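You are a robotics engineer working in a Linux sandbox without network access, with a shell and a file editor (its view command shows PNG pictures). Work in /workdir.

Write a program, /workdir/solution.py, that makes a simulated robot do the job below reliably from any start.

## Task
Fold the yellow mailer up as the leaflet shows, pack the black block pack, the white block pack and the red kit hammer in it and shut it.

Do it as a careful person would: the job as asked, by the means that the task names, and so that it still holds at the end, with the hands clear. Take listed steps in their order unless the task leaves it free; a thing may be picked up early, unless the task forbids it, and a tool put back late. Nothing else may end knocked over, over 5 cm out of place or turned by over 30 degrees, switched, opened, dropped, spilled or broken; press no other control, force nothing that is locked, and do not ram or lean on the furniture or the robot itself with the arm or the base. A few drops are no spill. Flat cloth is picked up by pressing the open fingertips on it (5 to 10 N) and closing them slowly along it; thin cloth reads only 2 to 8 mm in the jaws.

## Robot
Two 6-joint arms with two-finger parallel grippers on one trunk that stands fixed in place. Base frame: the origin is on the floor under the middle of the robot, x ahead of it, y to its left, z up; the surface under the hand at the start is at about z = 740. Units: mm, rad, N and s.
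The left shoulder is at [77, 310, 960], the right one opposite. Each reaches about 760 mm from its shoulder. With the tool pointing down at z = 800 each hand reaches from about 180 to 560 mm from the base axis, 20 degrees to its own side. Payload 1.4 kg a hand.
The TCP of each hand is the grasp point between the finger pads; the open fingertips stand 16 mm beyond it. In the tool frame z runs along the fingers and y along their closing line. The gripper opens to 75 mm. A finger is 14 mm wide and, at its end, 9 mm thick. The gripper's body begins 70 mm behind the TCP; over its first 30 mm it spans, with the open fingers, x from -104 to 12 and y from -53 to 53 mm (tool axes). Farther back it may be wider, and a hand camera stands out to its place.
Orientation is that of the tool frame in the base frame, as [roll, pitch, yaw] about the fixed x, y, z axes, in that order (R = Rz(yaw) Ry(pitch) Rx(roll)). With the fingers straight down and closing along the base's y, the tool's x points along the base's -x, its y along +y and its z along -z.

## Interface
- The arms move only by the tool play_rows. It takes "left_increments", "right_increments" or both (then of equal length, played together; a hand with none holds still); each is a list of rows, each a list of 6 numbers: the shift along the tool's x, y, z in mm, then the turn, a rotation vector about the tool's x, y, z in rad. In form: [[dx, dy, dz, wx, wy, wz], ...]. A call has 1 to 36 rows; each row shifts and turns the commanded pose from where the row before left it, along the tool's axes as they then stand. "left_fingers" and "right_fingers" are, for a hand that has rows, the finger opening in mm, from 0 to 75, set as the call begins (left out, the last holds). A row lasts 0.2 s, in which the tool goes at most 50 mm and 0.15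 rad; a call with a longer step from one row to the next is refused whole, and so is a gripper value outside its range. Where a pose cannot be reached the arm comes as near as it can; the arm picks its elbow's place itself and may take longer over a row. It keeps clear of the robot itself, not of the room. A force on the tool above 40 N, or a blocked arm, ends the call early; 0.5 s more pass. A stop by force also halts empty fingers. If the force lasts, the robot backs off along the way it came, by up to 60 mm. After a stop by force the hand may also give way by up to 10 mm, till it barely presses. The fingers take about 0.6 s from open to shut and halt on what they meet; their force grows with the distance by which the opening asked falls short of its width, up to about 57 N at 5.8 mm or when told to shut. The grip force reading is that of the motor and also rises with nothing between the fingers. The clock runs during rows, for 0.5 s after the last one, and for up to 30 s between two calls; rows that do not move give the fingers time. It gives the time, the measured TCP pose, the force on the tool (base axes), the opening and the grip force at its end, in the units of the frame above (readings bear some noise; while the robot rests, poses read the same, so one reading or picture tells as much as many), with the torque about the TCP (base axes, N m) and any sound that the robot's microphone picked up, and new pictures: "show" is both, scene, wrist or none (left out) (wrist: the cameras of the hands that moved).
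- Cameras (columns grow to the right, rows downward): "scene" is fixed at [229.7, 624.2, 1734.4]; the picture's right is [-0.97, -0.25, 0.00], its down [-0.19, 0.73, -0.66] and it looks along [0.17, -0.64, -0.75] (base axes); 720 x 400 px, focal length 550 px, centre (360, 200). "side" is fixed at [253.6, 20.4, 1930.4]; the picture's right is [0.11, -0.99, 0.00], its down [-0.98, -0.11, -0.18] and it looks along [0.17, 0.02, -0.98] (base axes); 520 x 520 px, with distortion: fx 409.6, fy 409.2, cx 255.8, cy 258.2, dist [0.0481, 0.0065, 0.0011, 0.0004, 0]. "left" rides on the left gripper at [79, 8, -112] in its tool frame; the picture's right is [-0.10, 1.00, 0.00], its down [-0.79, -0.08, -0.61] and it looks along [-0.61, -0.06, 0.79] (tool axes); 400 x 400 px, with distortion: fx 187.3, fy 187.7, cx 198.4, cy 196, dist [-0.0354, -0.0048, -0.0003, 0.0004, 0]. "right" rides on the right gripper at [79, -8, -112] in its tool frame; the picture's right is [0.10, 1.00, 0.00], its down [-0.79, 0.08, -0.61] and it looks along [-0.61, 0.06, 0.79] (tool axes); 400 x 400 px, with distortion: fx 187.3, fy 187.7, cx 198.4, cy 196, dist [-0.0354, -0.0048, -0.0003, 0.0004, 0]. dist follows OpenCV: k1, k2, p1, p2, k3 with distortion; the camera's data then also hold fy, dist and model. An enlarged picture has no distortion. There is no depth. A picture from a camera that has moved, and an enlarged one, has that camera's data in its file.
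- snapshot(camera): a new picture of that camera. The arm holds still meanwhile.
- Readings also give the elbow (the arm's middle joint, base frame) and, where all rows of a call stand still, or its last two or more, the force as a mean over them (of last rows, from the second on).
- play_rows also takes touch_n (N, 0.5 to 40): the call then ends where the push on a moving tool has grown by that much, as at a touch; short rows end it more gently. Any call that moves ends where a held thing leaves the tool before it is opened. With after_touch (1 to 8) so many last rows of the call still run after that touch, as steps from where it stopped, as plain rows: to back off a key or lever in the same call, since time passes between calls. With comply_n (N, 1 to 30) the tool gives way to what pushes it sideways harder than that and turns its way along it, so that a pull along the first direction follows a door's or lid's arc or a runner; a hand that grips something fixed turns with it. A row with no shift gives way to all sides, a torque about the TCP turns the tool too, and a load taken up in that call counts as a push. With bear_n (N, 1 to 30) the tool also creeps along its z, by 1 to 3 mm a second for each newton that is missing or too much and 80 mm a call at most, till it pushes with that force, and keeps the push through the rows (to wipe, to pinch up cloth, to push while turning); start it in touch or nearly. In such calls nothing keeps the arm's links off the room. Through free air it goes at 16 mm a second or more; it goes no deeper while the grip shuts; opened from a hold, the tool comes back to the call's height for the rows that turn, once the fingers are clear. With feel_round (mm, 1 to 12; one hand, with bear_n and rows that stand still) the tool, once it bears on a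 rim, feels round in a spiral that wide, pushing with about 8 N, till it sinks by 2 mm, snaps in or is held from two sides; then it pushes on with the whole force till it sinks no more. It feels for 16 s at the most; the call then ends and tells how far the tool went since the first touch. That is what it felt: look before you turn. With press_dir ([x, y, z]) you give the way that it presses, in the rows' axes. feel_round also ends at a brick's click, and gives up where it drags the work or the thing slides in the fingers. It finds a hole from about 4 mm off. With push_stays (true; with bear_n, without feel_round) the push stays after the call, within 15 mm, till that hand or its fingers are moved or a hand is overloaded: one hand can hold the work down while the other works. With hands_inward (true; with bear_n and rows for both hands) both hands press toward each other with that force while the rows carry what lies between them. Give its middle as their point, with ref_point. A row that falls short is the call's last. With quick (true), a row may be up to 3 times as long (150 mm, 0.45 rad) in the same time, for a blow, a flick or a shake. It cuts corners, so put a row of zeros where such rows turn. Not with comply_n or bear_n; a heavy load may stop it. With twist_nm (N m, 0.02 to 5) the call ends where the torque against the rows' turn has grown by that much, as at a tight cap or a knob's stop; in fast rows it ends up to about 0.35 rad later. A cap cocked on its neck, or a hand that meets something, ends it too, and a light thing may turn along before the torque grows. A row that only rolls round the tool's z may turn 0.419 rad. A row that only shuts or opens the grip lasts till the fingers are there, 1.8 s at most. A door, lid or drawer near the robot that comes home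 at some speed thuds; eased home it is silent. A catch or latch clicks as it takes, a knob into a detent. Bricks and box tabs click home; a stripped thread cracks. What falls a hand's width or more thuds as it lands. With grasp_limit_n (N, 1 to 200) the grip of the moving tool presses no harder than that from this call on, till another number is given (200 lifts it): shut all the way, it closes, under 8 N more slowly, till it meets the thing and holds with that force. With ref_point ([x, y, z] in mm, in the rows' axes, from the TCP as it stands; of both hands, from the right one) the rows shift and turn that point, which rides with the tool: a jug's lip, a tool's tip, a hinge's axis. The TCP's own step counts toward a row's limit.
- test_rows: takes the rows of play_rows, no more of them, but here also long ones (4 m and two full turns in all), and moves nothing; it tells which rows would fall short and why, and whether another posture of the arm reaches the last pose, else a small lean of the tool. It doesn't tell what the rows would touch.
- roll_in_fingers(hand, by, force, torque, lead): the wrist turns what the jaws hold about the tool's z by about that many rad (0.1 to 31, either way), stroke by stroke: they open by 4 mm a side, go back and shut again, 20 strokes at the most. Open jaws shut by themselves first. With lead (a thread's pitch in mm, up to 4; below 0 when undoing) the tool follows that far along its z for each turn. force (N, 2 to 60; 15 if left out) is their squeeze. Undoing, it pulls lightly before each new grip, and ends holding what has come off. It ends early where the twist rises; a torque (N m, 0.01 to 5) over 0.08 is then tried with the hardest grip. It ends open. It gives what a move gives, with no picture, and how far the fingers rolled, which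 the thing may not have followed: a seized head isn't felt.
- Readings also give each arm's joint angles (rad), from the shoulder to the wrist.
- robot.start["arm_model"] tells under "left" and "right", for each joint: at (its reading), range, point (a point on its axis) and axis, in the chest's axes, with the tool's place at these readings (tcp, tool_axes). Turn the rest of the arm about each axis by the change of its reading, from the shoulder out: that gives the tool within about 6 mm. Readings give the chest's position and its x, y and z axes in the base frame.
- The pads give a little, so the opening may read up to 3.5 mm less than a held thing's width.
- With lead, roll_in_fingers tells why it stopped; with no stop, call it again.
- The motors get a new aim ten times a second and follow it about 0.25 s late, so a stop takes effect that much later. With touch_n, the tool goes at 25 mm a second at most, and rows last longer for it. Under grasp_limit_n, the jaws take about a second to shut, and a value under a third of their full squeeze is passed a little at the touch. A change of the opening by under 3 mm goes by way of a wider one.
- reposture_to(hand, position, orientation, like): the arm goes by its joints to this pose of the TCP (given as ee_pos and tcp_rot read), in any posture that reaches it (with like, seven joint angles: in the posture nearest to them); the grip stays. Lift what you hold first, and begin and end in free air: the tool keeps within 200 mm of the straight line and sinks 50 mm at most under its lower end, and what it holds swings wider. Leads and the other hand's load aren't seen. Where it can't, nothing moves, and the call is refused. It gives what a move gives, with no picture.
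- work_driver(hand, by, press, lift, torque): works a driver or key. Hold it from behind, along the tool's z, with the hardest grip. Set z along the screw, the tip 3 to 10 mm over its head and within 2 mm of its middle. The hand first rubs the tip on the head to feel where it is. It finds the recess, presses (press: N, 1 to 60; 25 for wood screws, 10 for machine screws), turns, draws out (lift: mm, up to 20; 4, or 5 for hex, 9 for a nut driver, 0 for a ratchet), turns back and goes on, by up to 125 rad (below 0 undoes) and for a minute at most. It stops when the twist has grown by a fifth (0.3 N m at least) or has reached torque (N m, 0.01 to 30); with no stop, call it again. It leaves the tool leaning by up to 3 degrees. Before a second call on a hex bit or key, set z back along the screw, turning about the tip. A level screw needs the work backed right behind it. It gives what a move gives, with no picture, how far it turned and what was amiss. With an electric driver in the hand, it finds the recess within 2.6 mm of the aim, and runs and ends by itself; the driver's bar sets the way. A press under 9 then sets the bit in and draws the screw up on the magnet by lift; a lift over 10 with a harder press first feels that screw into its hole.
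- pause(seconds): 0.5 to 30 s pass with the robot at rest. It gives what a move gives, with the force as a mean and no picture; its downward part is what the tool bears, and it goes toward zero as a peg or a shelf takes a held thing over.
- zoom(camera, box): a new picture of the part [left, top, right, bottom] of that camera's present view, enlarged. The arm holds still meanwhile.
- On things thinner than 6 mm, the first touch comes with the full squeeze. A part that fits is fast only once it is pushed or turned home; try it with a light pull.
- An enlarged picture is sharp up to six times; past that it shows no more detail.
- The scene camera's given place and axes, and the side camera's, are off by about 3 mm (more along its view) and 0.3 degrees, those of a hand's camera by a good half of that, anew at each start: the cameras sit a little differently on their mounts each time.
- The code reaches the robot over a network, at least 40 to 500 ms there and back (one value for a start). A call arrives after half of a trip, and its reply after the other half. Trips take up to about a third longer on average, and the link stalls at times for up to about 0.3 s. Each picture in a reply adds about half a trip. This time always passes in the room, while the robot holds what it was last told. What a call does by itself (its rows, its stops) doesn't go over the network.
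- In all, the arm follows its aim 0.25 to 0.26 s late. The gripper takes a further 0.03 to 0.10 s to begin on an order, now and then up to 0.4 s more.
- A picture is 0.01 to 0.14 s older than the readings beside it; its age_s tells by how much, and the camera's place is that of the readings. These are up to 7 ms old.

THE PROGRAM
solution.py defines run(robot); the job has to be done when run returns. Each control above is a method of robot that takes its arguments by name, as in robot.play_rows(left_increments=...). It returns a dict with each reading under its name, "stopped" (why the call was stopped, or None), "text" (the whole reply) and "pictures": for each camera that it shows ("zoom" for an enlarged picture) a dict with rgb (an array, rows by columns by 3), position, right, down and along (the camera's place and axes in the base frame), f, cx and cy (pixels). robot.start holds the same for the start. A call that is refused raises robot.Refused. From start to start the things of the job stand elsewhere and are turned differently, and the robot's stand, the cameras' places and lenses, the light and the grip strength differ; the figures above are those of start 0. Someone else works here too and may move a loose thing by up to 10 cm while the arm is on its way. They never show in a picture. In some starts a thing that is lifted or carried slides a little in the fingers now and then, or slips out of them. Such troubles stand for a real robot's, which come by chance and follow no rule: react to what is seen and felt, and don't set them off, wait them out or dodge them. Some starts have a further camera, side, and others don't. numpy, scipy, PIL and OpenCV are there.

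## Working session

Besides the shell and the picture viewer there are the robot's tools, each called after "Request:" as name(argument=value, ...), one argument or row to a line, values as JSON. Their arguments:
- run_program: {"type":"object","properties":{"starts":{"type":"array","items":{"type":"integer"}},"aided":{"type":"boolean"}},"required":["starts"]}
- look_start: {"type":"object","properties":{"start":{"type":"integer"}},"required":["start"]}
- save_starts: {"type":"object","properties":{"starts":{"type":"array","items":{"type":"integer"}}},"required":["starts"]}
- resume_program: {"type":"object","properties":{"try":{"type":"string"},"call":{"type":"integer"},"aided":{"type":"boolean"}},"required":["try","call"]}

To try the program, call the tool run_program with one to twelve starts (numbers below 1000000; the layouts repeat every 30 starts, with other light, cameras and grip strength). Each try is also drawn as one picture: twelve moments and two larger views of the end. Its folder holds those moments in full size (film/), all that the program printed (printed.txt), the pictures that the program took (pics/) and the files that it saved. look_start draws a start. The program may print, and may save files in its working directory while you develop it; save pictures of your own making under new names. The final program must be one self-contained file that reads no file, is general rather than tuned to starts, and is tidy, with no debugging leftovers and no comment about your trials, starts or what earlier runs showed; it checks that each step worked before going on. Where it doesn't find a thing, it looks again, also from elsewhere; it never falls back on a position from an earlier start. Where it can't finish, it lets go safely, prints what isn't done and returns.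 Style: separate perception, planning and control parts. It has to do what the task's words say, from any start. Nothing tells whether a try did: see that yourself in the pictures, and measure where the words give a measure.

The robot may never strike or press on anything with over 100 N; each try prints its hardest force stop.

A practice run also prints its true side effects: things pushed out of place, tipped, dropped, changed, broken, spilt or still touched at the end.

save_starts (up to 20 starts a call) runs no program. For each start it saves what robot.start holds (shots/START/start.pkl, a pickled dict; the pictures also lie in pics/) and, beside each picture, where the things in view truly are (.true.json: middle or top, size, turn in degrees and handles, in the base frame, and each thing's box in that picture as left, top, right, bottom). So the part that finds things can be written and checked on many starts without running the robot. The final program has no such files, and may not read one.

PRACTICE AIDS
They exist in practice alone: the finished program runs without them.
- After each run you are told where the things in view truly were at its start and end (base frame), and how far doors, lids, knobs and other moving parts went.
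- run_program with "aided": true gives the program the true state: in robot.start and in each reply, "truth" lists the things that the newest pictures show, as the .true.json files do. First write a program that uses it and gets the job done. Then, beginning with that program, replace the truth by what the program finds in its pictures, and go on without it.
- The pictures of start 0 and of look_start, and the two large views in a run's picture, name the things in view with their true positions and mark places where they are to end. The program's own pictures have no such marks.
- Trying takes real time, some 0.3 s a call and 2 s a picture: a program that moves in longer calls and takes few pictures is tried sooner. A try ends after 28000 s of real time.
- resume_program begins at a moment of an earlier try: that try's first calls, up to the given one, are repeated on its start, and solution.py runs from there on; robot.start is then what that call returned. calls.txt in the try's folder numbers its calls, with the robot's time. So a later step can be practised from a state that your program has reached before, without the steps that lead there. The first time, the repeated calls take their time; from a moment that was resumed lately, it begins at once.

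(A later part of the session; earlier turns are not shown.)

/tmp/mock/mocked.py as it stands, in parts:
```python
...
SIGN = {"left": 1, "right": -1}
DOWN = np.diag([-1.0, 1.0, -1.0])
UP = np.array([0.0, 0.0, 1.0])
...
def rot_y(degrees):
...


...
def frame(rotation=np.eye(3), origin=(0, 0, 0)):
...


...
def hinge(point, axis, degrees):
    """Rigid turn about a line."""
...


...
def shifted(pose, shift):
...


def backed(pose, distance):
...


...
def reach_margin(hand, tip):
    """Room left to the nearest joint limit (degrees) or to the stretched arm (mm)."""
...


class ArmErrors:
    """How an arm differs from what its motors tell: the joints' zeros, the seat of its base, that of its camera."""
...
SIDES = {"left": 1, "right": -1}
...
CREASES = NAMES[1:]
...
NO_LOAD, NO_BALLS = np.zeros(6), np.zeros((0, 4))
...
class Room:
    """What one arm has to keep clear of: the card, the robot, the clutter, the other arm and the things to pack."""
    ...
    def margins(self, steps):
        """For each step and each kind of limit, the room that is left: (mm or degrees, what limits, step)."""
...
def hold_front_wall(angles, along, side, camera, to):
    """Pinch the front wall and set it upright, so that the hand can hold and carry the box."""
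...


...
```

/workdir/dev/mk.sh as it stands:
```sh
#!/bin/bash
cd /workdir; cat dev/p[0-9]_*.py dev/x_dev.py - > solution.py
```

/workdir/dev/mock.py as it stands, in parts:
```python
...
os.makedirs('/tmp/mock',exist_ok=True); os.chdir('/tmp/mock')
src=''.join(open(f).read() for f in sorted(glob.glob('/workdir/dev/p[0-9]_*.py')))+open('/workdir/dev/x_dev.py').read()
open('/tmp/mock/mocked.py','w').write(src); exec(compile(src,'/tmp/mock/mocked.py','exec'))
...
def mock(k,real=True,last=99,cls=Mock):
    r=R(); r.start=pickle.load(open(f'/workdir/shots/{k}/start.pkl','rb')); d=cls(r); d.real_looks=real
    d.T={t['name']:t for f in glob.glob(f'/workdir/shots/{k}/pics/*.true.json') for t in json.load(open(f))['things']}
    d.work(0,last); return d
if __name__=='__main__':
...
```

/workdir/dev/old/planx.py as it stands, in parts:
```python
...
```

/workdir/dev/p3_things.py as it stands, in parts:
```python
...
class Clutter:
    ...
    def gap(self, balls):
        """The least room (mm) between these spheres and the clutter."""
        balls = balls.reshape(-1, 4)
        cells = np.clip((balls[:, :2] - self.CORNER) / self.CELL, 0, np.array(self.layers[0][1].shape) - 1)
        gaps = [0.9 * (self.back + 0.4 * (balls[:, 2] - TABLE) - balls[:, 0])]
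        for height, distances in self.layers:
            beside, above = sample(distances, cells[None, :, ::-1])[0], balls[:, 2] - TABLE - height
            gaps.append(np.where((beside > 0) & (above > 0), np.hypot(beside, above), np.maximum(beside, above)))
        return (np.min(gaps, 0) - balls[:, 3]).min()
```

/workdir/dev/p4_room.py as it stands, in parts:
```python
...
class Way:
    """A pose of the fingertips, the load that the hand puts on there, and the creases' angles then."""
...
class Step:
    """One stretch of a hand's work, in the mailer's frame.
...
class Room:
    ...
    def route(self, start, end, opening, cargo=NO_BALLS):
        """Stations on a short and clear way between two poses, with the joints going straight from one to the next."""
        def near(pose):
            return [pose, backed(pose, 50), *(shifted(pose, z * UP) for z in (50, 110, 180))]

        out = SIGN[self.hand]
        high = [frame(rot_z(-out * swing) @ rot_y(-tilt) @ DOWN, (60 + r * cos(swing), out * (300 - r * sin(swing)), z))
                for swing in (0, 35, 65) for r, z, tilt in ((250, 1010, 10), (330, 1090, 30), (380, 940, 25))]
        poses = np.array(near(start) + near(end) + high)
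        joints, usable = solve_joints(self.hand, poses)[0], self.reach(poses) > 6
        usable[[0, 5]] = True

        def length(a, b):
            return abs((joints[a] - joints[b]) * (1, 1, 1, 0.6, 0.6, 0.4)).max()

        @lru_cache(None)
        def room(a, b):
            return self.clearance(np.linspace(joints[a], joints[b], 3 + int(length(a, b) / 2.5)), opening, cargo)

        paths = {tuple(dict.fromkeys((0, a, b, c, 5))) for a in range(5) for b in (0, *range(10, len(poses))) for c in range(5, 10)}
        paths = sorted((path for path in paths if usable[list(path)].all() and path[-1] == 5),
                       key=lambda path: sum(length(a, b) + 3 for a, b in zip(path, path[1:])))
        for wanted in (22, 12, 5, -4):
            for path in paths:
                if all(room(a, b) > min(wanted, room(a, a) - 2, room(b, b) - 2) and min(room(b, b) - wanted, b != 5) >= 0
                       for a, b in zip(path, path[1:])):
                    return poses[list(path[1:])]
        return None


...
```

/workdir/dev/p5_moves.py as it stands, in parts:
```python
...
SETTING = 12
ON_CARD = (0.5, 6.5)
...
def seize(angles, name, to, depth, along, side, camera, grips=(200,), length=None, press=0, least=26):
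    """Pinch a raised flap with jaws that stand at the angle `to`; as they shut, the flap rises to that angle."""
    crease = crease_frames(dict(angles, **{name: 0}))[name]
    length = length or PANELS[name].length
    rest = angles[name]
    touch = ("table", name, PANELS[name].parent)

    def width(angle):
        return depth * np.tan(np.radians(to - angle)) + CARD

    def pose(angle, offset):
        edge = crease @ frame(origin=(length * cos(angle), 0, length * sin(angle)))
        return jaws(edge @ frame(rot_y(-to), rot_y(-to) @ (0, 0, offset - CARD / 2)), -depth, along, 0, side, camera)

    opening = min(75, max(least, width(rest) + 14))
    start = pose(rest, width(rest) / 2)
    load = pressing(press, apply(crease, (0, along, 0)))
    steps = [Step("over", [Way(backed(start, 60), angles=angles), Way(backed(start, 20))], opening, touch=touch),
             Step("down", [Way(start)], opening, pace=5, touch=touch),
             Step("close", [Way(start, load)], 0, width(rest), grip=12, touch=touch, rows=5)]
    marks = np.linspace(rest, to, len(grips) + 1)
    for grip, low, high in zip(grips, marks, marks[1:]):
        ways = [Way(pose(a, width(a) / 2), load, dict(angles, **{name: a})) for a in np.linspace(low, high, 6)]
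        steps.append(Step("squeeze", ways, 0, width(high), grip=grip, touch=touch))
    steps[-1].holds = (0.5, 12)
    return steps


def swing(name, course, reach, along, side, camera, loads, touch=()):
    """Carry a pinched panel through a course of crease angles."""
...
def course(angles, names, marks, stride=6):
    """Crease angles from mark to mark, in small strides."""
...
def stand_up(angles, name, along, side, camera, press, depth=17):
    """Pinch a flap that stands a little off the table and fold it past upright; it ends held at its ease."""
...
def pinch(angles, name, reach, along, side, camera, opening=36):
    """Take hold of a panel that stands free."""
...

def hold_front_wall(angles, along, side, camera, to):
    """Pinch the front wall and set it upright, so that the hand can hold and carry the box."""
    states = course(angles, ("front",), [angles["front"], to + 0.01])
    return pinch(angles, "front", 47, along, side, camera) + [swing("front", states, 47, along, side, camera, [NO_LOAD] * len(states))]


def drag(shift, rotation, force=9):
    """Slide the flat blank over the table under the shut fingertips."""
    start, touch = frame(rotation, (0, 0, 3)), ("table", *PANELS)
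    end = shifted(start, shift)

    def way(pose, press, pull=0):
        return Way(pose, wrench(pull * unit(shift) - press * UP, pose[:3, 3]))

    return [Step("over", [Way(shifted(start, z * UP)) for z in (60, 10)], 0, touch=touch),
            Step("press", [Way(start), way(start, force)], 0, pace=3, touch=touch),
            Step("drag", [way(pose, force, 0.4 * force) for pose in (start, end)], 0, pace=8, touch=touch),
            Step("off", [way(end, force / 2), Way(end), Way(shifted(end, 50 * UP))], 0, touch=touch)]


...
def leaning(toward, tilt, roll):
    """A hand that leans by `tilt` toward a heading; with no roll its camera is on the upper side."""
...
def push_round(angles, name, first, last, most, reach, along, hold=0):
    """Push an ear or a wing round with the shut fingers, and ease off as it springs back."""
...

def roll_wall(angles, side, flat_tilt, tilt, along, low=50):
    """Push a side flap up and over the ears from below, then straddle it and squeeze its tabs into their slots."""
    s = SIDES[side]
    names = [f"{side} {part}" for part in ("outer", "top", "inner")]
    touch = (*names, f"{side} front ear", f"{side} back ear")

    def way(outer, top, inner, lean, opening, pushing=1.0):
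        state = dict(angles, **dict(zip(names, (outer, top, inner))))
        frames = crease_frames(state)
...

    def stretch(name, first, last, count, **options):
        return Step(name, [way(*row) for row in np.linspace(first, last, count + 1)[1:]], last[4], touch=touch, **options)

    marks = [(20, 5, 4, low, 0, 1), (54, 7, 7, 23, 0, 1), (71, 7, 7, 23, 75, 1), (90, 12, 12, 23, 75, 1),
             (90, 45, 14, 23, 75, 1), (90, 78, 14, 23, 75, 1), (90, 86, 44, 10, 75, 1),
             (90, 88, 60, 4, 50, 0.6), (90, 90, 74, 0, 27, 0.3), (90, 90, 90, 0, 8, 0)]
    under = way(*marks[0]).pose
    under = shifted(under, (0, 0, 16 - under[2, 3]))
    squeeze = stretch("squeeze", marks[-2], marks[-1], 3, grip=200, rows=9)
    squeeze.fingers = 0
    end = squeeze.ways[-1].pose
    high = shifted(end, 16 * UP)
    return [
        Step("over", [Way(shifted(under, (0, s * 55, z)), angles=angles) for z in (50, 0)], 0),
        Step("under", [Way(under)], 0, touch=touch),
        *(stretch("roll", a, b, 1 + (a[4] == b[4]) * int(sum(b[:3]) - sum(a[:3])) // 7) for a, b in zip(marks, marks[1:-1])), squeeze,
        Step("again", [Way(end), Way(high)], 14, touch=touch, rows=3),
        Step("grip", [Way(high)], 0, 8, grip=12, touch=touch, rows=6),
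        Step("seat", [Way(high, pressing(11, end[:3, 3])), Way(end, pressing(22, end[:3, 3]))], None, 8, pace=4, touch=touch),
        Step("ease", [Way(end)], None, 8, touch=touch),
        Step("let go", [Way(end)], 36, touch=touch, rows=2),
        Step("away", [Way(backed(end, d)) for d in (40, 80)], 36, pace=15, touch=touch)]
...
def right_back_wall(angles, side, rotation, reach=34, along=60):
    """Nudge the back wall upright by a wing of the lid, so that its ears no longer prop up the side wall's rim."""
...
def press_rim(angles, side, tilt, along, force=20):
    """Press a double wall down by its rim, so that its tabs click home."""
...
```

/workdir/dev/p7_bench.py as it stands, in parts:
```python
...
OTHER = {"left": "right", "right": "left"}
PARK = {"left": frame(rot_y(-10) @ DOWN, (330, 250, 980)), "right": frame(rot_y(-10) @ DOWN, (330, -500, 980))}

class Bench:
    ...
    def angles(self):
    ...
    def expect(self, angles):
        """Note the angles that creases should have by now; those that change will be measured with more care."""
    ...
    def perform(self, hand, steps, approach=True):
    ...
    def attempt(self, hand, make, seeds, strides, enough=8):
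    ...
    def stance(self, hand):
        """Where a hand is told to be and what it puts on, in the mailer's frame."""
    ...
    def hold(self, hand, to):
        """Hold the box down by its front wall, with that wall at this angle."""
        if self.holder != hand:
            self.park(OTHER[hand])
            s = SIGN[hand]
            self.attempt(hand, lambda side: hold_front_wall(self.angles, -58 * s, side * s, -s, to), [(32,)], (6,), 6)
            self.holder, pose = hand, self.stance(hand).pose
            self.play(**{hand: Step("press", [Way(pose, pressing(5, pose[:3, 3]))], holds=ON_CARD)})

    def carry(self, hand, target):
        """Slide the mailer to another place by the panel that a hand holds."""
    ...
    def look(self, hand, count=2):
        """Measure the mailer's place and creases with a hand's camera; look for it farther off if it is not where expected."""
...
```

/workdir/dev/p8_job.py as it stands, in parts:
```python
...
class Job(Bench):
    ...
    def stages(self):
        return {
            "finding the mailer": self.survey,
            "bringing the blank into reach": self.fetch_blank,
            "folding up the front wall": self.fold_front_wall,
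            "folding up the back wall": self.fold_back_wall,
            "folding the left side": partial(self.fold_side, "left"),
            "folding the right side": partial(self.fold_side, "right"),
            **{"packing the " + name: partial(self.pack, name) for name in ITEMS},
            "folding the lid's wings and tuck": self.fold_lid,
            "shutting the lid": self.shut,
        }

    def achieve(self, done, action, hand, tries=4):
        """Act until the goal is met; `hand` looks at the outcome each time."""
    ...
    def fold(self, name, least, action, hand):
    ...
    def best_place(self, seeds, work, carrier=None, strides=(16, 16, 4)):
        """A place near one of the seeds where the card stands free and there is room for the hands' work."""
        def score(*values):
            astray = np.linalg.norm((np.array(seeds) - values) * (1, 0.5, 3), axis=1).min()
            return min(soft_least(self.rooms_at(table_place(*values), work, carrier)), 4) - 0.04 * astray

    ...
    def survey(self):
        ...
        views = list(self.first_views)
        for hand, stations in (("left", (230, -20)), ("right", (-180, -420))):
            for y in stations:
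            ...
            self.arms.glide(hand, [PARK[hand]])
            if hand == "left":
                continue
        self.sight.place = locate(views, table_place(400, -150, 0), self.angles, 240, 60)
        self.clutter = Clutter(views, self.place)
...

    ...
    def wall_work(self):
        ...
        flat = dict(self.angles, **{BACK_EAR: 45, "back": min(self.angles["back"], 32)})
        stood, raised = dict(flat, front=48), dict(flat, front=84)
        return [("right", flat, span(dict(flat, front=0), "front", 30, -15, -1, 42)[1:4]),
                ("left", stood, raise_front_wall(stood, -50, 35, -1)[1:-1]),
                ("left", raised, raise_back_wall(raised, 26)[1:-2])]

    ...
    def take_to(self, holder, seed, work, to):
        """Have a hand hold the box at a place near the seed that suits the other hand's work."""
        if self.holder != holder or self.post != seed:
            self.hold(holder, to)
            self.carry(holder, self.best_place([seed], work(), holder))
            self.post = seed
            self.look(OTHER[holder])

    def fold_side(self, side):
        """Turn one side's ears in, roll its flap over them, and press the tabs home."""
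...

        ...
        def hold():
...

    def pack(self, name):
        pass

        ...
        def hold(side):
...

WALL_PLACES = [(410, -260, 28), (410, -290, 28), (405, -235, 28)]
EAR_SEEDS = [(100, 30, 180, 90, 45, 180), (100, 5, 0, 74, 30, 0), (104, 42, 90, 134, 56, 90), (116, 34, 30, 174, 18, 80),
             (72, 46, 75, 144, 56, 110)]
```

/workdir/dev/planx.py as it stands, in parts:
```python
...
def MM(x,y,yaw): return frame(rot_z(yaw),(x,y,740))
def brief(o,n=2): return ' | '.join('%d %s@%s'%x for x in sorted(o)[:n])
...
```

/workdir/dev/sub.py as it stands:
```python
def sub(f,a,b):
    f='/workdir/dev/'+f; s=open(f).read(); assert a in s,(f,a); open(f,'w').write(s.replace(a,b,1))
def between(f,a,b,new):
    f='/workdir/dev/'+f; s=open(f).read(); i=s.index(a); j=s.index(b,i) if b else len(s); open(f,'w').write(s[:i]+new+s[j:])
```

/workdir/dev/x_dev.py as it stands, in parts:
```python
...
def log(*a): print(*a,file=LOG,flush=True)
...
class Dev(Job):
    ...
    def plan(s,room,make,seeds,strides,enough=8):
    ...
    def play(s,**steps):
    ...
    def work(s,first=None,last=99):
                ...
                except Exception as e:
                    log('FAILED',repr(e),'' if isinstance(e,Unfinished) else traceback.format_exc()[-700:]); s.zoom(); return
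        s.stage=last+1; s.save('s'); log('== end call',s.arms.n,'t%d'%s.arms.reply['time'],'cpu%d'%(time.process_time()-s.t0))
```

View /workdir/pics/m.png

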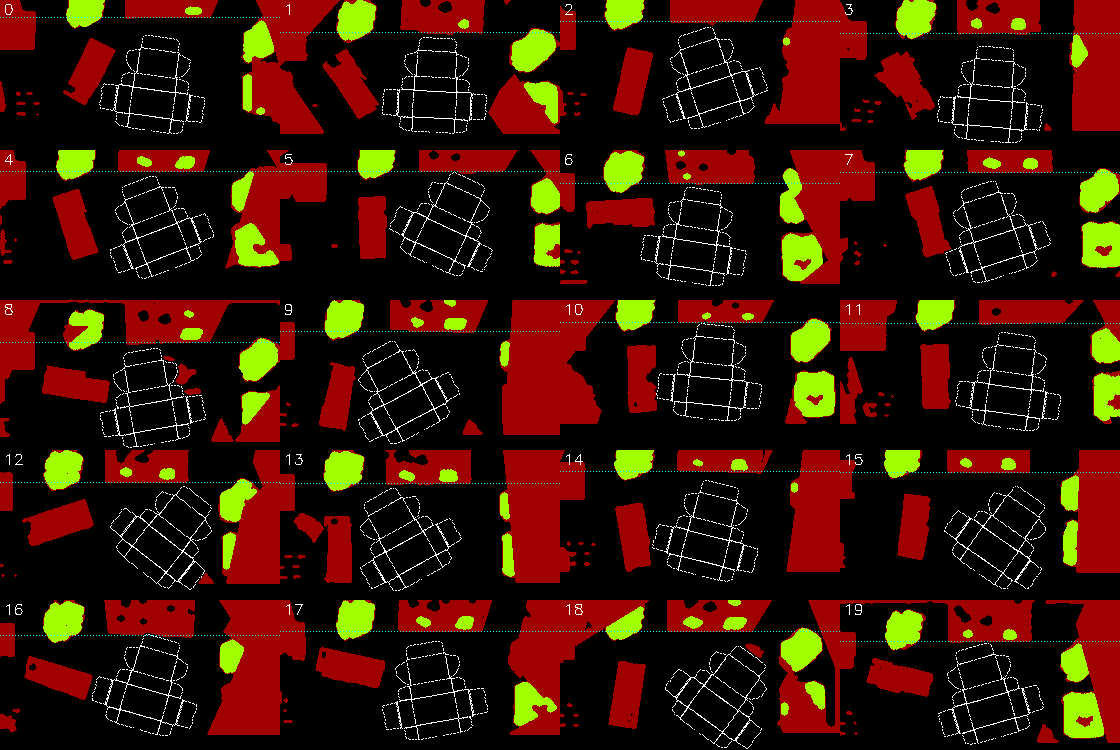

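```bash
cd /workdir; grep -h -A1 "tipped" runs/0[5-7]*/log.txt | grep -v '^--' | cut -c1-150 | tail -8; cd dev; export OMP_NUM_THREADS=1; cat > /tmp/t5.py <<'E'
exec(open('/workdir/dev/planx.py').read())
A=dict.fromkeys(CREASES,0.)|{'front':84,'back':84,'left back ear':-8,'right back ear':-22}
for h,places in (('right',[(405,-235,28),(402,-268,27),(394,-292,28),(400,-255,-10),(400,-90,0)]),('left',[(405,-235,28),(400,-255,-10),(400,-290,-10),(400,-150,-10),(400,-90,0)])):
  s=SIGN[h]
  for p in places:
    r=Room(ArmErrors(h),MM(*p),A,None)
    print(h,p,' '.join('%d:%d'%(side,min(r.margins(hold_front_wall(A,-58*s,side*s,-s,88)))[0]) for side in(-20,-10,0,10,20,26,32,38)),brief(r.margins(hold_front_wall(A,-58*s,32*s,-s,88))))
E
python3 /tmp/t5.py
```

```text
146 tipped r [-71 -70  60] err [ 0 -2  2] 1deg f [ 0.6  2.  -3. ] w 2.2 | [399, -258, 765, -10, 11] rfe=85 fw=90 lbe=80 row=10 bw=80 lfe=89 rbe=-22
  plan 0 other arm or things@over | 9 table@over
146 tipped r [-72 -72  59] err [ 0 -4  2] 1deg f [ 0.8  2.5 -3.4] w 2.2 | [399, -258, 765, -10, 11] rfe=85 fw=90 lbe=80 row=10 bw=80 lfe=89 rbe=-22
  plan 0 other arm or things@over | 9 table@over
146 tipped r [-71 -72  59] err [ 0 -3  2] 1deg f [ 0.7  2.4 -3.2] w 2.2 | [399, -258, 764, -10, 11] rfe=85 fw=90 lbe=80 row=10 bw=80 lfe=89 rbe=-22
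  plan 0 other arm or things@over | 9 table@over
233 tipped l [-73  75  55] err [ 0  1 -1] 1deg f [ 0.1 -0.2  0.1] w 2.4 | [399, -154, 761, -10, 11] 
236 under r [ -11 -236   16] err [-3 -2  0] 1deg f [ 0.7  0.9 -0.5] w 0.1 | [399, -154, 761, -10, 11] row=-2
right (405, -235, 28) -20:9 -10:8 0:1 10:-7 20:-15 26:-20 32:-25 38:-30 -25 reach@over | -20 reach@close
right (402, -268, 27) -20:7 -10:2 0:-4 10:-12 20:-20 26:-25 32:-30 38:-34 -30 reach@over | -25 reach@close
right (394, -292, 28) -20:0 -10:-4 0:-11 10:-18 20:-26 26:-30 32:-34 38:-38 -34 reach@over | -30 reach@close
right (400, -255, -10) -20:9 -10:10 0:10 10:10 20:10 26:10 32:10 38:5 10 front@swing | 10 front@close
right (400, -90, 0) -20:9 -10:10 0:10 10:10 20:10 26:10 32:10 38:10 10 front@swing | 10 front@close
left (405, -235, 28) -20:-204 -10:-156 0:-105 10:-50 20:-2 26:10 32:10 38:10 10 front@swing | 10 front@close
left (400, -255, -10) -20:-144 -10:-102 0:-61 10:-26 20:7 26:10 32:10 38:10 10 front@close | 10 front@swing
left (400, -290, -10) -20:-176 -10:-134 0:-92 10:-56 20:-21 26:0 32:10 38:10 10 front@close | 10 front@swing
left (400, -150, -10) -20:-48 -10:-9 0:10 10:10 20:10 26:10 32:10 38:10 10 front@close | 10 front@swing
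left (400, -90, 0) -20:-18 -10:7 0:10 10:10 20:10 26:10 32:10 38:10 10 front@swing | 10 front@close
```

```bash
cd /workdir/dev; python3 - <<'E'
from sub import *
sub('p5_moves.py','[Way(backed(start, 60), angles=angles), Way(backed(start, 20))], opening, touch=touch),\n             Step("down"','[Way(backed(start, depth + d), angles=angles) for d in (20, 4)], opening, touch=touch),\n             Step("down"')
sub('p5_moves.py','under = shifted(under, (0, 0, 16 - under[2, 3]))','under = shifted(under, (0, 0, 36 - under[2, 3]))')
sub('p5_moves.py','Way(shifted(under, (0, s * 55, z)), angles=angles) for z in (50, 0)','Way(shifted(under, (0, s * 48, z)), angles=angles) for z in (40, 0)')
sub('p7_bench.py','(330, 250, 980)','(330, 360, 980)')
sub('p4_room.py','''            return [pose, backed(pose, 50), *(shifted(pose, z * UP) for z in (50, 110, 180))]''','''            return [pose, backed(pose, 50), *(shifted(pose, (x, 0, z)) for x, z in ((0, 50), (50, 60), (0, 110), (20, 180)))]''')
sub('p4_room.py','usable[[0, 5]] = True','usable[[0, 6]] = True')
sub('p4_room.py','(0, a, b, c, 5))) for a in range(5) for b in (0, *range(10, len(poses))) for c in range(5, 10)}','(0, a, b, c, 6))) for a in range(6) for b in (0, *range(12, len(poses))) for c in range(6, 12)}')
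sub('p4_room.py','path[-1] == 5','path[-1] == 6'); sub('p4_room.py','b != 5','b != 6')
sub('p8_job.py','''                ("left", stood, raise_front_wall''','''                ("right", lifted, stand_up(lifted, "front", 30, 15, 1, 3)),
                ("left", stood, raise_front_wall''')
sub('p8_job.py','stood, raised = dict(flat, front=48), dict(flat, front=84)','lifted, stood, raised = (dict(flat, front=angle) for angle in (16, 48, 84))')
sub('p8_job.py','''            "folding the left side": partial(self.fold_side, "left"),
            "folding the right side": partial(self.fold_side, "right"),''','''            **{f"folding the {side} ears in": partial(self.fold_ears, side) for side in ("right", "left")},
            **{f"rolling the {side} wall into its slots": partial(self.fold_flap, side) for side in ("left", "right")},''')
between('p8_job.py','    def fold_side(','    def pack(','''    def hold_for(self, side):
        """Have the other hand hold the box where this side's ears and flap can be worked on."""
        def work():
            ready = dict(self.angles, **{f"{side} {end} ear": 85 for end in ("front", "back")})
            tipped = Step("tip", [Way(tipping(side) @ self.stance(OTHER[side]).pose)], None, 3, touch=("front",))
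            return [(side, ready, roll_wall(ready, side, 0, 24, -8)), (OTHER[side], ready, [tipped])]

        self.take_to(OTHER[side], SIDE_PLACES[side], work, 91 if self.angles["left outer"] > 80 else 88)

    def fold_ears(self, side):
        s = SIGN[side]

        def push(name):
            def steps(a, b, c, d, e, f):
                return push_round(self.angles, name, (s * a, b, s * c), (s * d, e, s * f), most, 48, 24, SETTING)

            self.hold_for(side)
            most = 146 if "back" in name or self.angles[name] > 50 else 138
            self.attempt(side, steps, EAR_SEEDS, (16, 8, 20) * 2, 6)
            self.expect({name: 84})

        for name in (f"{side} front ear", f"{side} back ear"):
            self.fold(name, 76, partial(push, name), side)

    def fold_flap(self, side):
        """Roll one side's flap over its ears, and press the tabs home."""
        s, holder = SIGN[side], OTHER[side]
        flap = [f"{side} {part}" for part in ("outer", "top", "inner")]
        self.arms.heard = ""

        def right_wall(least):
            if self.angles["back"] < least:
                self.attempt(side, lambda a, b, c: right_back_wall(self.angles, side, leaning(s * a, b, s * c)),
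                             [(90, 43, 70), (98, 80, 80)], (16, 8, 20), 3)
                self.expect({"back": 86})

        def roll():
            self.hold_for(side)
            self.fold_ears(side)
            right_wall(81)
            steps = self.plan(self.room(side), partial(roll_wall, self.angles, side), [(0, 24, -8)], (0, 4, 0), 3)
            level = self.stance(holder)
            self.play(**{holder: Step("tip", [Way(level.pose), Way(tipping(side) @ level.pose)], pace=6, holds=ON_CARD)})
            self.perform(side, steps[:2])
            self.play(**{holder: Step("level", [Way(level.pose), level], pace=6, holds=ON_CARD)})
            self.perform(side, steps[2:], approach=False)

        def latch():
            self.hold_for(side)
            right_wall(87)
            self.attempt(side, lambda tilt: press_rim(self.angles, side, tilt, -10), [(28,)], (4,), 3)

        def latched():
            return self.arms.heard.count("click") >= 2

        self.achieve(lambda: latched() or sum(self.angles[name] for name in flap) > 235, roll, side)
        self.achieve(latched, latch, side)

''')
sub('p8_job.py','WALL_PLACES = [','SIDE_PLACES = {"left": (400, -255, -10), "right": (400, -150, -10)}\nWALL_PLACES = [')
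sub('p5_moves.py','def roll_wall(','''def tipping(side):
    """The turn that lifts one side's flap off the table."""
    return hinge((0, -SIDES[side] * 108, 0), (SIDES[side], 0, 0), 11)


def roll_wall(''')
sub('mock.py',"d.work(0,last); return d","d.recover=lambda t,h:(log('TROUBLE',t),1/0); d.work(0,last); return d")
sub('x_dev.py',"if isinstance(e,Unfinished) else","if isinstance(e,(Unfinished,ZeroDivisionError)) else")
E
cat > mocks.sh <<'E'
#!/bin/bash
export OMP_NUM_THREADS=1; cd /workdir/dev
python3 mock.py 0 1 2 3 4 5 6 7 8 9 > /tmp/a.txt & python3 mock.py 10 11 12 13 14 15 16 17 18 19 > /tmp/b.txt; wait
cat /tmp/a.txt /tmp/b.txt | grep -v '^==\|^start\|^FAILED Zero' | sed -E 's/ [0-9.]+s$//; s/ \| .*//; s/ +/ /g; s/the arm.s //; s/\.0\)/)/' | awk '/^####/{printf "\n%s:",$3;next} /plan/&&!/\] -/{next} {printf "%s;",$0}' | cut -c1-${1:-420}
E
chmod +x mocks.sh; LAST=7 ./mocks.sh
```

```text
0: place (335,-255,-8) slide 33 ; place (406,-268,27) slide 16 0 softness@span; place (400,-150,-10) slide -26 ; place (328,-303,-17) slide -8 -4 reach@tip; REACH right 115 -4.288798005702873; REACH right 116 -4.288798005702873; REACH right 117 -4.288798005702873; REACH right 118 -4.288798005702873; place (400,-150,-10) slide 49 3 left top@tip;
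1: place (402,-228,33) slide 3 0 softness@span; place (400,-150,-10) slide -26 ; place (408,-267,-16) slide -18 -11 reach@roll; plan l [112. 42. 30. 176. 19. 80.] -12 reach@push;TROUBLE the left hand has no room for 'push' because of reach;
2: place (405,-235,28) slide 19 0 softness@span; place (400,-150,-10) slide 14 ; place (400,-227,-9) slide 11 ; plan l [104. 42. 90. 134. 46. 90.] -5 left wing@back;TROUBLE the left hand has no room for 'back' because of left wing;
3: place (401,-211,31) slide 5 0 softness@span; place (412,-190,-16) slide 9 ; place (400,-247,-10) slide 16 ; place (400,-150,-10) slide 27 3 left top@tip;
4: place (405,-235,28) slide 21 0 softness@span; place (400,-150,-10) slide -26 ; place (392,-279,-16) slide -19 -12 reach@roll; plan l [116. 42. 48. 174. 19. 80.] -12 the other arm@back;TROUBLE the left hand has no room for 'back' because of the other arm;
5: place (335,-255,-25) slide 17 ; place (402,-272,27) slide 15 -1 clutter@swing; place (340,-250,16) slide 10 ; place (405,-219,30) slide 17 0 softness@span; place (400,-150,-10) slide -26 ; place (400,-255,-10) slide -26 2 clutter@over; place (400,-150,-10) slide 51 3 left top@tip;
6: place (335,-255,-9) slide 20 ; place (401,-219,31) slide 3 0 softness@span; place (400,-150,-10) slide 15 ; place (400,-247,-10) slide 23 ; place (400,-150,-10) slide 53 3 left top@tip;
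7: place (410,-256,28) slide 16 0 softness@span; place (400,-150,-10) slide -26 ; place (400,-255,-10) slide -26 2 clutter@over; place (400,-150,-10) slide 30 3 left top@tip;
8: place (389,-235,29) slide -26 -9 the robot@over; place (317,-218,10) slide 7 ; REACH right 19 1.7866590176117887; place (418,-256,27) slide -20 0 clutter@span; place (400,-150,-10) slide -26 ; plan r [ 86. 53. 148. 134. 54. 98.] -7 clutter@over;TROUBLE the right hand has no room for 'over' because of clutter;
9: place (405,-219,27) slide 5 1 softness@span; place (400,-146,-10) slide 10 ; place (416,-207,-6) slide 7 ; place (400,-146,-10) slide 7 3 left top@tip;
10: place (335,-255,-6) slide 13 ; place (406,-264,28) slide 17 0 softness@span; place (400,-150,-10) slide -26 ; place (400,-271,-16) slide -16 -10 reach@roll; plan l [116. 34. 30. 176. 18. 80.] -13 reach@back;TROUBLE the left hand has no room for 'back' because of reach;
11: place (402,-260,28) slide 6 -4 clutter@down; place (328,-250,16) slide 6 ; place (405,-227,30) slide 12 0 softness@span; place (400,-150,-10) slide -26 ; place (400,-255,-10) slide -26 2 clutter@over; place (400,-150,-10) slide 29 3 left top@tip;
12: place (351,-263,-38) slide -15 -10 reach@swing; place (410,-290,28) slide -11 -6 reach@swing; place (372,-250,16) slide -12 ; place (405,-235,28) slide 49 0 softness@span; place (400,-150,-10) slide 13 ; place (400,-247,-10) slide 15 ; place (400,-150,-10) slide 25 3 left top@tip;
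13: place (401,-211,31) slide 5 0 softness@span; place (400,-150,-10) slide 58 ; place (400,-247,-10) slide 26 ; place (400,-150,-10) slide 53 3 left top@tip;
14: place (335,-255,-14) slide 33 ; place (405,-239,28) slide 21 0 softness@span; place (400,-174,-12) slide 12 ; place (400,-247,-10) slide 26 ; place (400,-150,-10) slide 53 3 left top@tip;
15: place (327,-279,-35) slide 28 ; place (405,-235,28) slide 20 0 softness@span; place (400,-154,-10) slide 11 ; place (400,-247,-10) slide 26 ; place (400,-150,-10) slide 53 3 left top@tip;
16: place (331,-239,-16) slide 7 ; place (401,-227,32) slide -1 0 softness@span; place (340,-250,16) slide 8 ; place (405,-235,28) slide 48 0 softness@span; place (400,-166,-11) slide 10 ; place (400,-247,-10) slide 26 ; place (400,-150,-10) slide 47 3 left top@tip;
17: place (406,-260,28) slide 5 0 softness@span; place (376,-122,-2) slide 11 ; place (352,-239,-9) slide 9 ; place (400,-150,-10) slide 61 3 left top@tip;
18: place (315,-263,-36) slide 9 ; place (405,-195,25) slide 2 1 softness@span; place (400,-150,-10) slide 31 ; place (400,-247,-10) slide 26 ; place (400,-150,-10) slide 53 3 left top@tip;
19: place (389,-235,36) slide -14 -12 the robot@close; place (340,-250,16) slide 8 ; place (405,-235,28) slide 29 0 softness@span; place (392,-166,-12) slide 9 ; place (400,-247,-10) slide 18 ; place (400,-150,-10) slide 22 3 left top@tip;
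```

```bash
cd /workdir/dev; python3 - <<'E'
from sub import *
sub('p3_things.py','np.maximum(beside, above)))','np.maximum(beside, above + 2 * np.minimum(above, 0))))')
between('p8_job.py','    def hold_for(','    def fold_ears(','''    def hold_for(self, side):
        """Have the other hand hold the box while this side is worked on, at a place that suits the next flap to roll."""
        flap = "right" if self.angles["left inner"] > 60 else "left"

        def work():
            ready = dict(self.angles, **{f"{flap} {end} ear": 85 for end in ("front", "back")})
            held = hold_front_wall(ready, OTHER[flap], 88)[-1].ways[-1].pose
            return [(flap, ready, roll_wall(ready, flap, 0, 24, -8)),
                    (OTHER[flap], ready, [Step("tip", [Way(held), Way(tipping(flap) @ held)], None, 3, touch=("front",))])]

        self.take_to(OTHER[side], FLAP_PLACES[flap], work, 88 if flap == "left" else 91)

''')
sub('p8_job.py','SIDE_PLACES = ','FLAP_PLACES = ')
sub('p8_job.py','''        if self.holder != holder or self.post != seed:
            self.hold(holder, to)
            self.carry(holder, self.best_place([seed], work(), holder))
            self.post = seed
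            self.look(OTHER[holder])''','''        if self.holder != holder or self.post != seed:
            self.hold(holder, to)
            target = self.best_place([seed], work(), holder)
            if max(gap(self.place, target) / np.array([6, 2])) > 1:
                self.carry(holder, target)
            self.post = seed
            self.look(OTHER[holder])''')
between('p5_moves.py','def hold_front_wall(','def drag(','''def hold_front_wall(angles, hand, to, side=32):
    """Pinch the front wall near one end and set it upright, so that the hand can hold and carry the box."""
    states, s = course(angles, ("front",), [angles["front"], to + 0.01]), SIGN[hand]
    grip = (47, -58 * s, side * s, -s)
    return pinch(angles, "front", *grip) + [swing("front", states, *grip, [NO_LOAD] * len(states))]


''')
sub('p7_bench.py','''            s = SIGN[hand]
            self.attempt(hand, lambda side: hold_front_wall(self.angles, -58 * s, side * s, -s, to), [(32,)], (6,), 6)''','''            self.attempt(hand, partial(hold_front_wall, self.angles, hand, to), [(32,)], (3,), 5)''')
sub('p8_job.py','(1, 0.5, 3), axis=1','(1, 0.5, 5), axis=1')
E
LAST=7 ./mocks.sh | sed 's/place //g; s/0 softness@span//g; s/3 left top@tip//g; s/slide /s/g'
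```

```text
0: (335,-255,-8) s33 ; (406,-268,27) s16 ; (400,-247,-10) s37 ; (400,-247,-10) s26 ; (400,-150,-10) s32 ; (400,-150,-10) s61 ;
1: (402,-228,32) s2 ; (400,-231,-10) s11 ; (400,-235,-10) s10 ; plan l [ 94. 57. 150. 134. 48. 90.] -4 left front ear@push;TROUBLE the left hand has no room for 'push' because of left front ear;
2: (405,-235,28) s19 ; (400,-227,-10) s10 ; (400,-227,-10) s10 ; plan l [ 94. 56. 150. 134. 48. 90.] -4 left front ear@push;TROUBLE the left hand has no room for 'push' because of left front ear;
3: (401,-203,31) s5 ; (400,-247,-10) s16 ; (400,-247,-10) s16 ; (400,-150,-10) s27 ; (400,-150,-10) s61 ;
4: (405,-235,28) s21 ; (400,-247,-10) s33 ; (400,-247,-10) s26 ; (400,-150,-10) s32 ; (400,-150,-10) s61 ;
5: (335,-255,-25) s17 ; (402,-272,27) s15 -1 clutter@swing; (340,-250,16) s10 ; (405,-219,30) s17 ; (376,-271,-10) s-3 3 reach@tip; (392,-255,-10) s11 2 clutter@over; plan l [ 98. 52. 145. 134. 48. 90.] -5 left front ear@push;TROUBLE the left hand has no room for 'push' because of left front ear;
6: (335,-255,-9) s20 ; (401,-219,31) s3 ; (400,-247,-10) s49 ; (400,-247,-10) s26 ; (400,-150,-10) s32 ; (400,-150,-10) s61 ;
7: (410,-256,28) s16 ; (408,-255,-10) s-6 1 reach@roll; plan r [102. 40. 95. 118. 68. 90.] -1 right back ear@over; (404,-255,-12) s-4 2 clutter@over; plan l [116. 27. 42. 170. 15. 80.] -9 reach@push;TROUBLE the left hand has no room for 'push' because of reach;
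8: (377,-243,29) s-25 -21 the robot@over; (317,-218,10) s7 ; REACH right 19 1.7866590176117887; (406,-276,28) s-20 0 clutter@span; REACH right 39 1.8508203598195223; (396,-251,-10) s-23 2 clutter@over; plan r [ 98. 26. 110. 126. 14. 5.] -11 clutter@push;TROUBLE the right hand has no room for 'push' because of clutter;
9: (405,-219,28) s6 ; (408,-239,-10) s10 ; plan r [108. 0. 0. 74. 30. 0.] -5 clutter@over;TROUBLE the right hand has no room for 'over' because of clutter;
10: (335,-255,-6) s13 ; (406,-264,28) s17 ; (400,-247,-10) s39 ; (400,-247,-10) s26 ; (400,-150,-10) s32 ; (400,-150,-10) s61 ;
11: (402,-260,28) s6 -4 clutter@down; (328,-250,16) s6 ; (405,-219,30) s7 ; (408,-271,-12) s-19 -12 reach@roll; plan r [102. 40. 98. 118. 68. 90.] -1 right back ear@over; (412,-255,-11) s-4 -1 reach@roll; plan l [116. 30. 50. 136. 37. 80.] -6 left back ear@over;TROUBLE the left hand has no room for 'over' because of left back ear;
12: (351,-263,-38) s-15 -10 reach@swing; (410,-290,28) s-11 -6 reach@swing; (372,-250,16) s-12 ; (405,-235,28) s49 ; (400,-247,-10) s15 ; (400,-247,-10) s15 ; (400,-150,-10) s25 ; (400,-150,-10) s61 ;
13: (401,-203,30) s3 1 softness@span; (400,-247,-10) s54 ; (400,-247,-10) s26 ; (400,-150,-10) s32 ; (400,-150,-10) s61 ;
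14: (335,-255,-14) s33 ; (405,-239,28) s21 ; (400,-247,-10) s54 ; (400,-247,-10) s26 ; (400,-150,-10) s32 ; (400,-150,-10) s61 ;
15: (327,-279,-35) s28 ; (405,-235,28) s20 ; (400,-247,-10) s54 ; (400,-247,-10) s26 ; (400,-150,-10) s32 ; (400,-150,-10) s61 ;
16: (331,-239,-16) s7 ; (401,-215,33) s1 ; (400,-247,-10) s30 ; (400,-247,-10) s26 ; (400,-150,-10) s32 ; (400,-150,-10) s61 ;
17: (406,-260,28) s5 ; (400,-247,-10) s42 ; (400,-247,-10) s26 ; (400,-150,-10) s32 ; (400,-150,-10) s61 ;
18: (315,-263,-36) s9 ; (405,-195,25) s2 1 softness@span; (400,-247,-10) s40 ; (400,-247,-10) s26 ; (400,-150,-10) s32 ; (400,-150,-10) s61 ;
19: (386,-236,34) s-15 -11 the robot@close; (340,-250,16) s8 ; (405,-235,28) s29 ; (400,-247,-10) s20 ; (400,-247,-10) s20 ; (400,-150,-10) s22 ; (400,-150,-10) s61 ;
```

```bash
cd /workdir/dev; python3 - <<'E'
from sub import *
sub('p8_job.py','(("left", (230, -20)), ("right", (-180, -420)))','(("right", (-180, -420)), ("left", (230, 20)))')
sub('p8_job.py','''            if hand == "left":
                continue
''','')
E
./mk.sh <<'E'
def run(robot):
    d=Dev(robot); d.work(0,0)
E
python3 - <<'E'
exec(open('/workdir/dev/planx.py').read())
print([reach_margin(h,frame(rot_y(-12) @ DOWN, (370, y, 1040))) for h,y in (('right',-180),('right',-420),('left',230),('left',20))])
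E
```

```text
[np.float64(3.501442309111243), np.float64(3.501442309111243), np.float64(4.883085750482272), np.float64(-20.341999794402188)]
```

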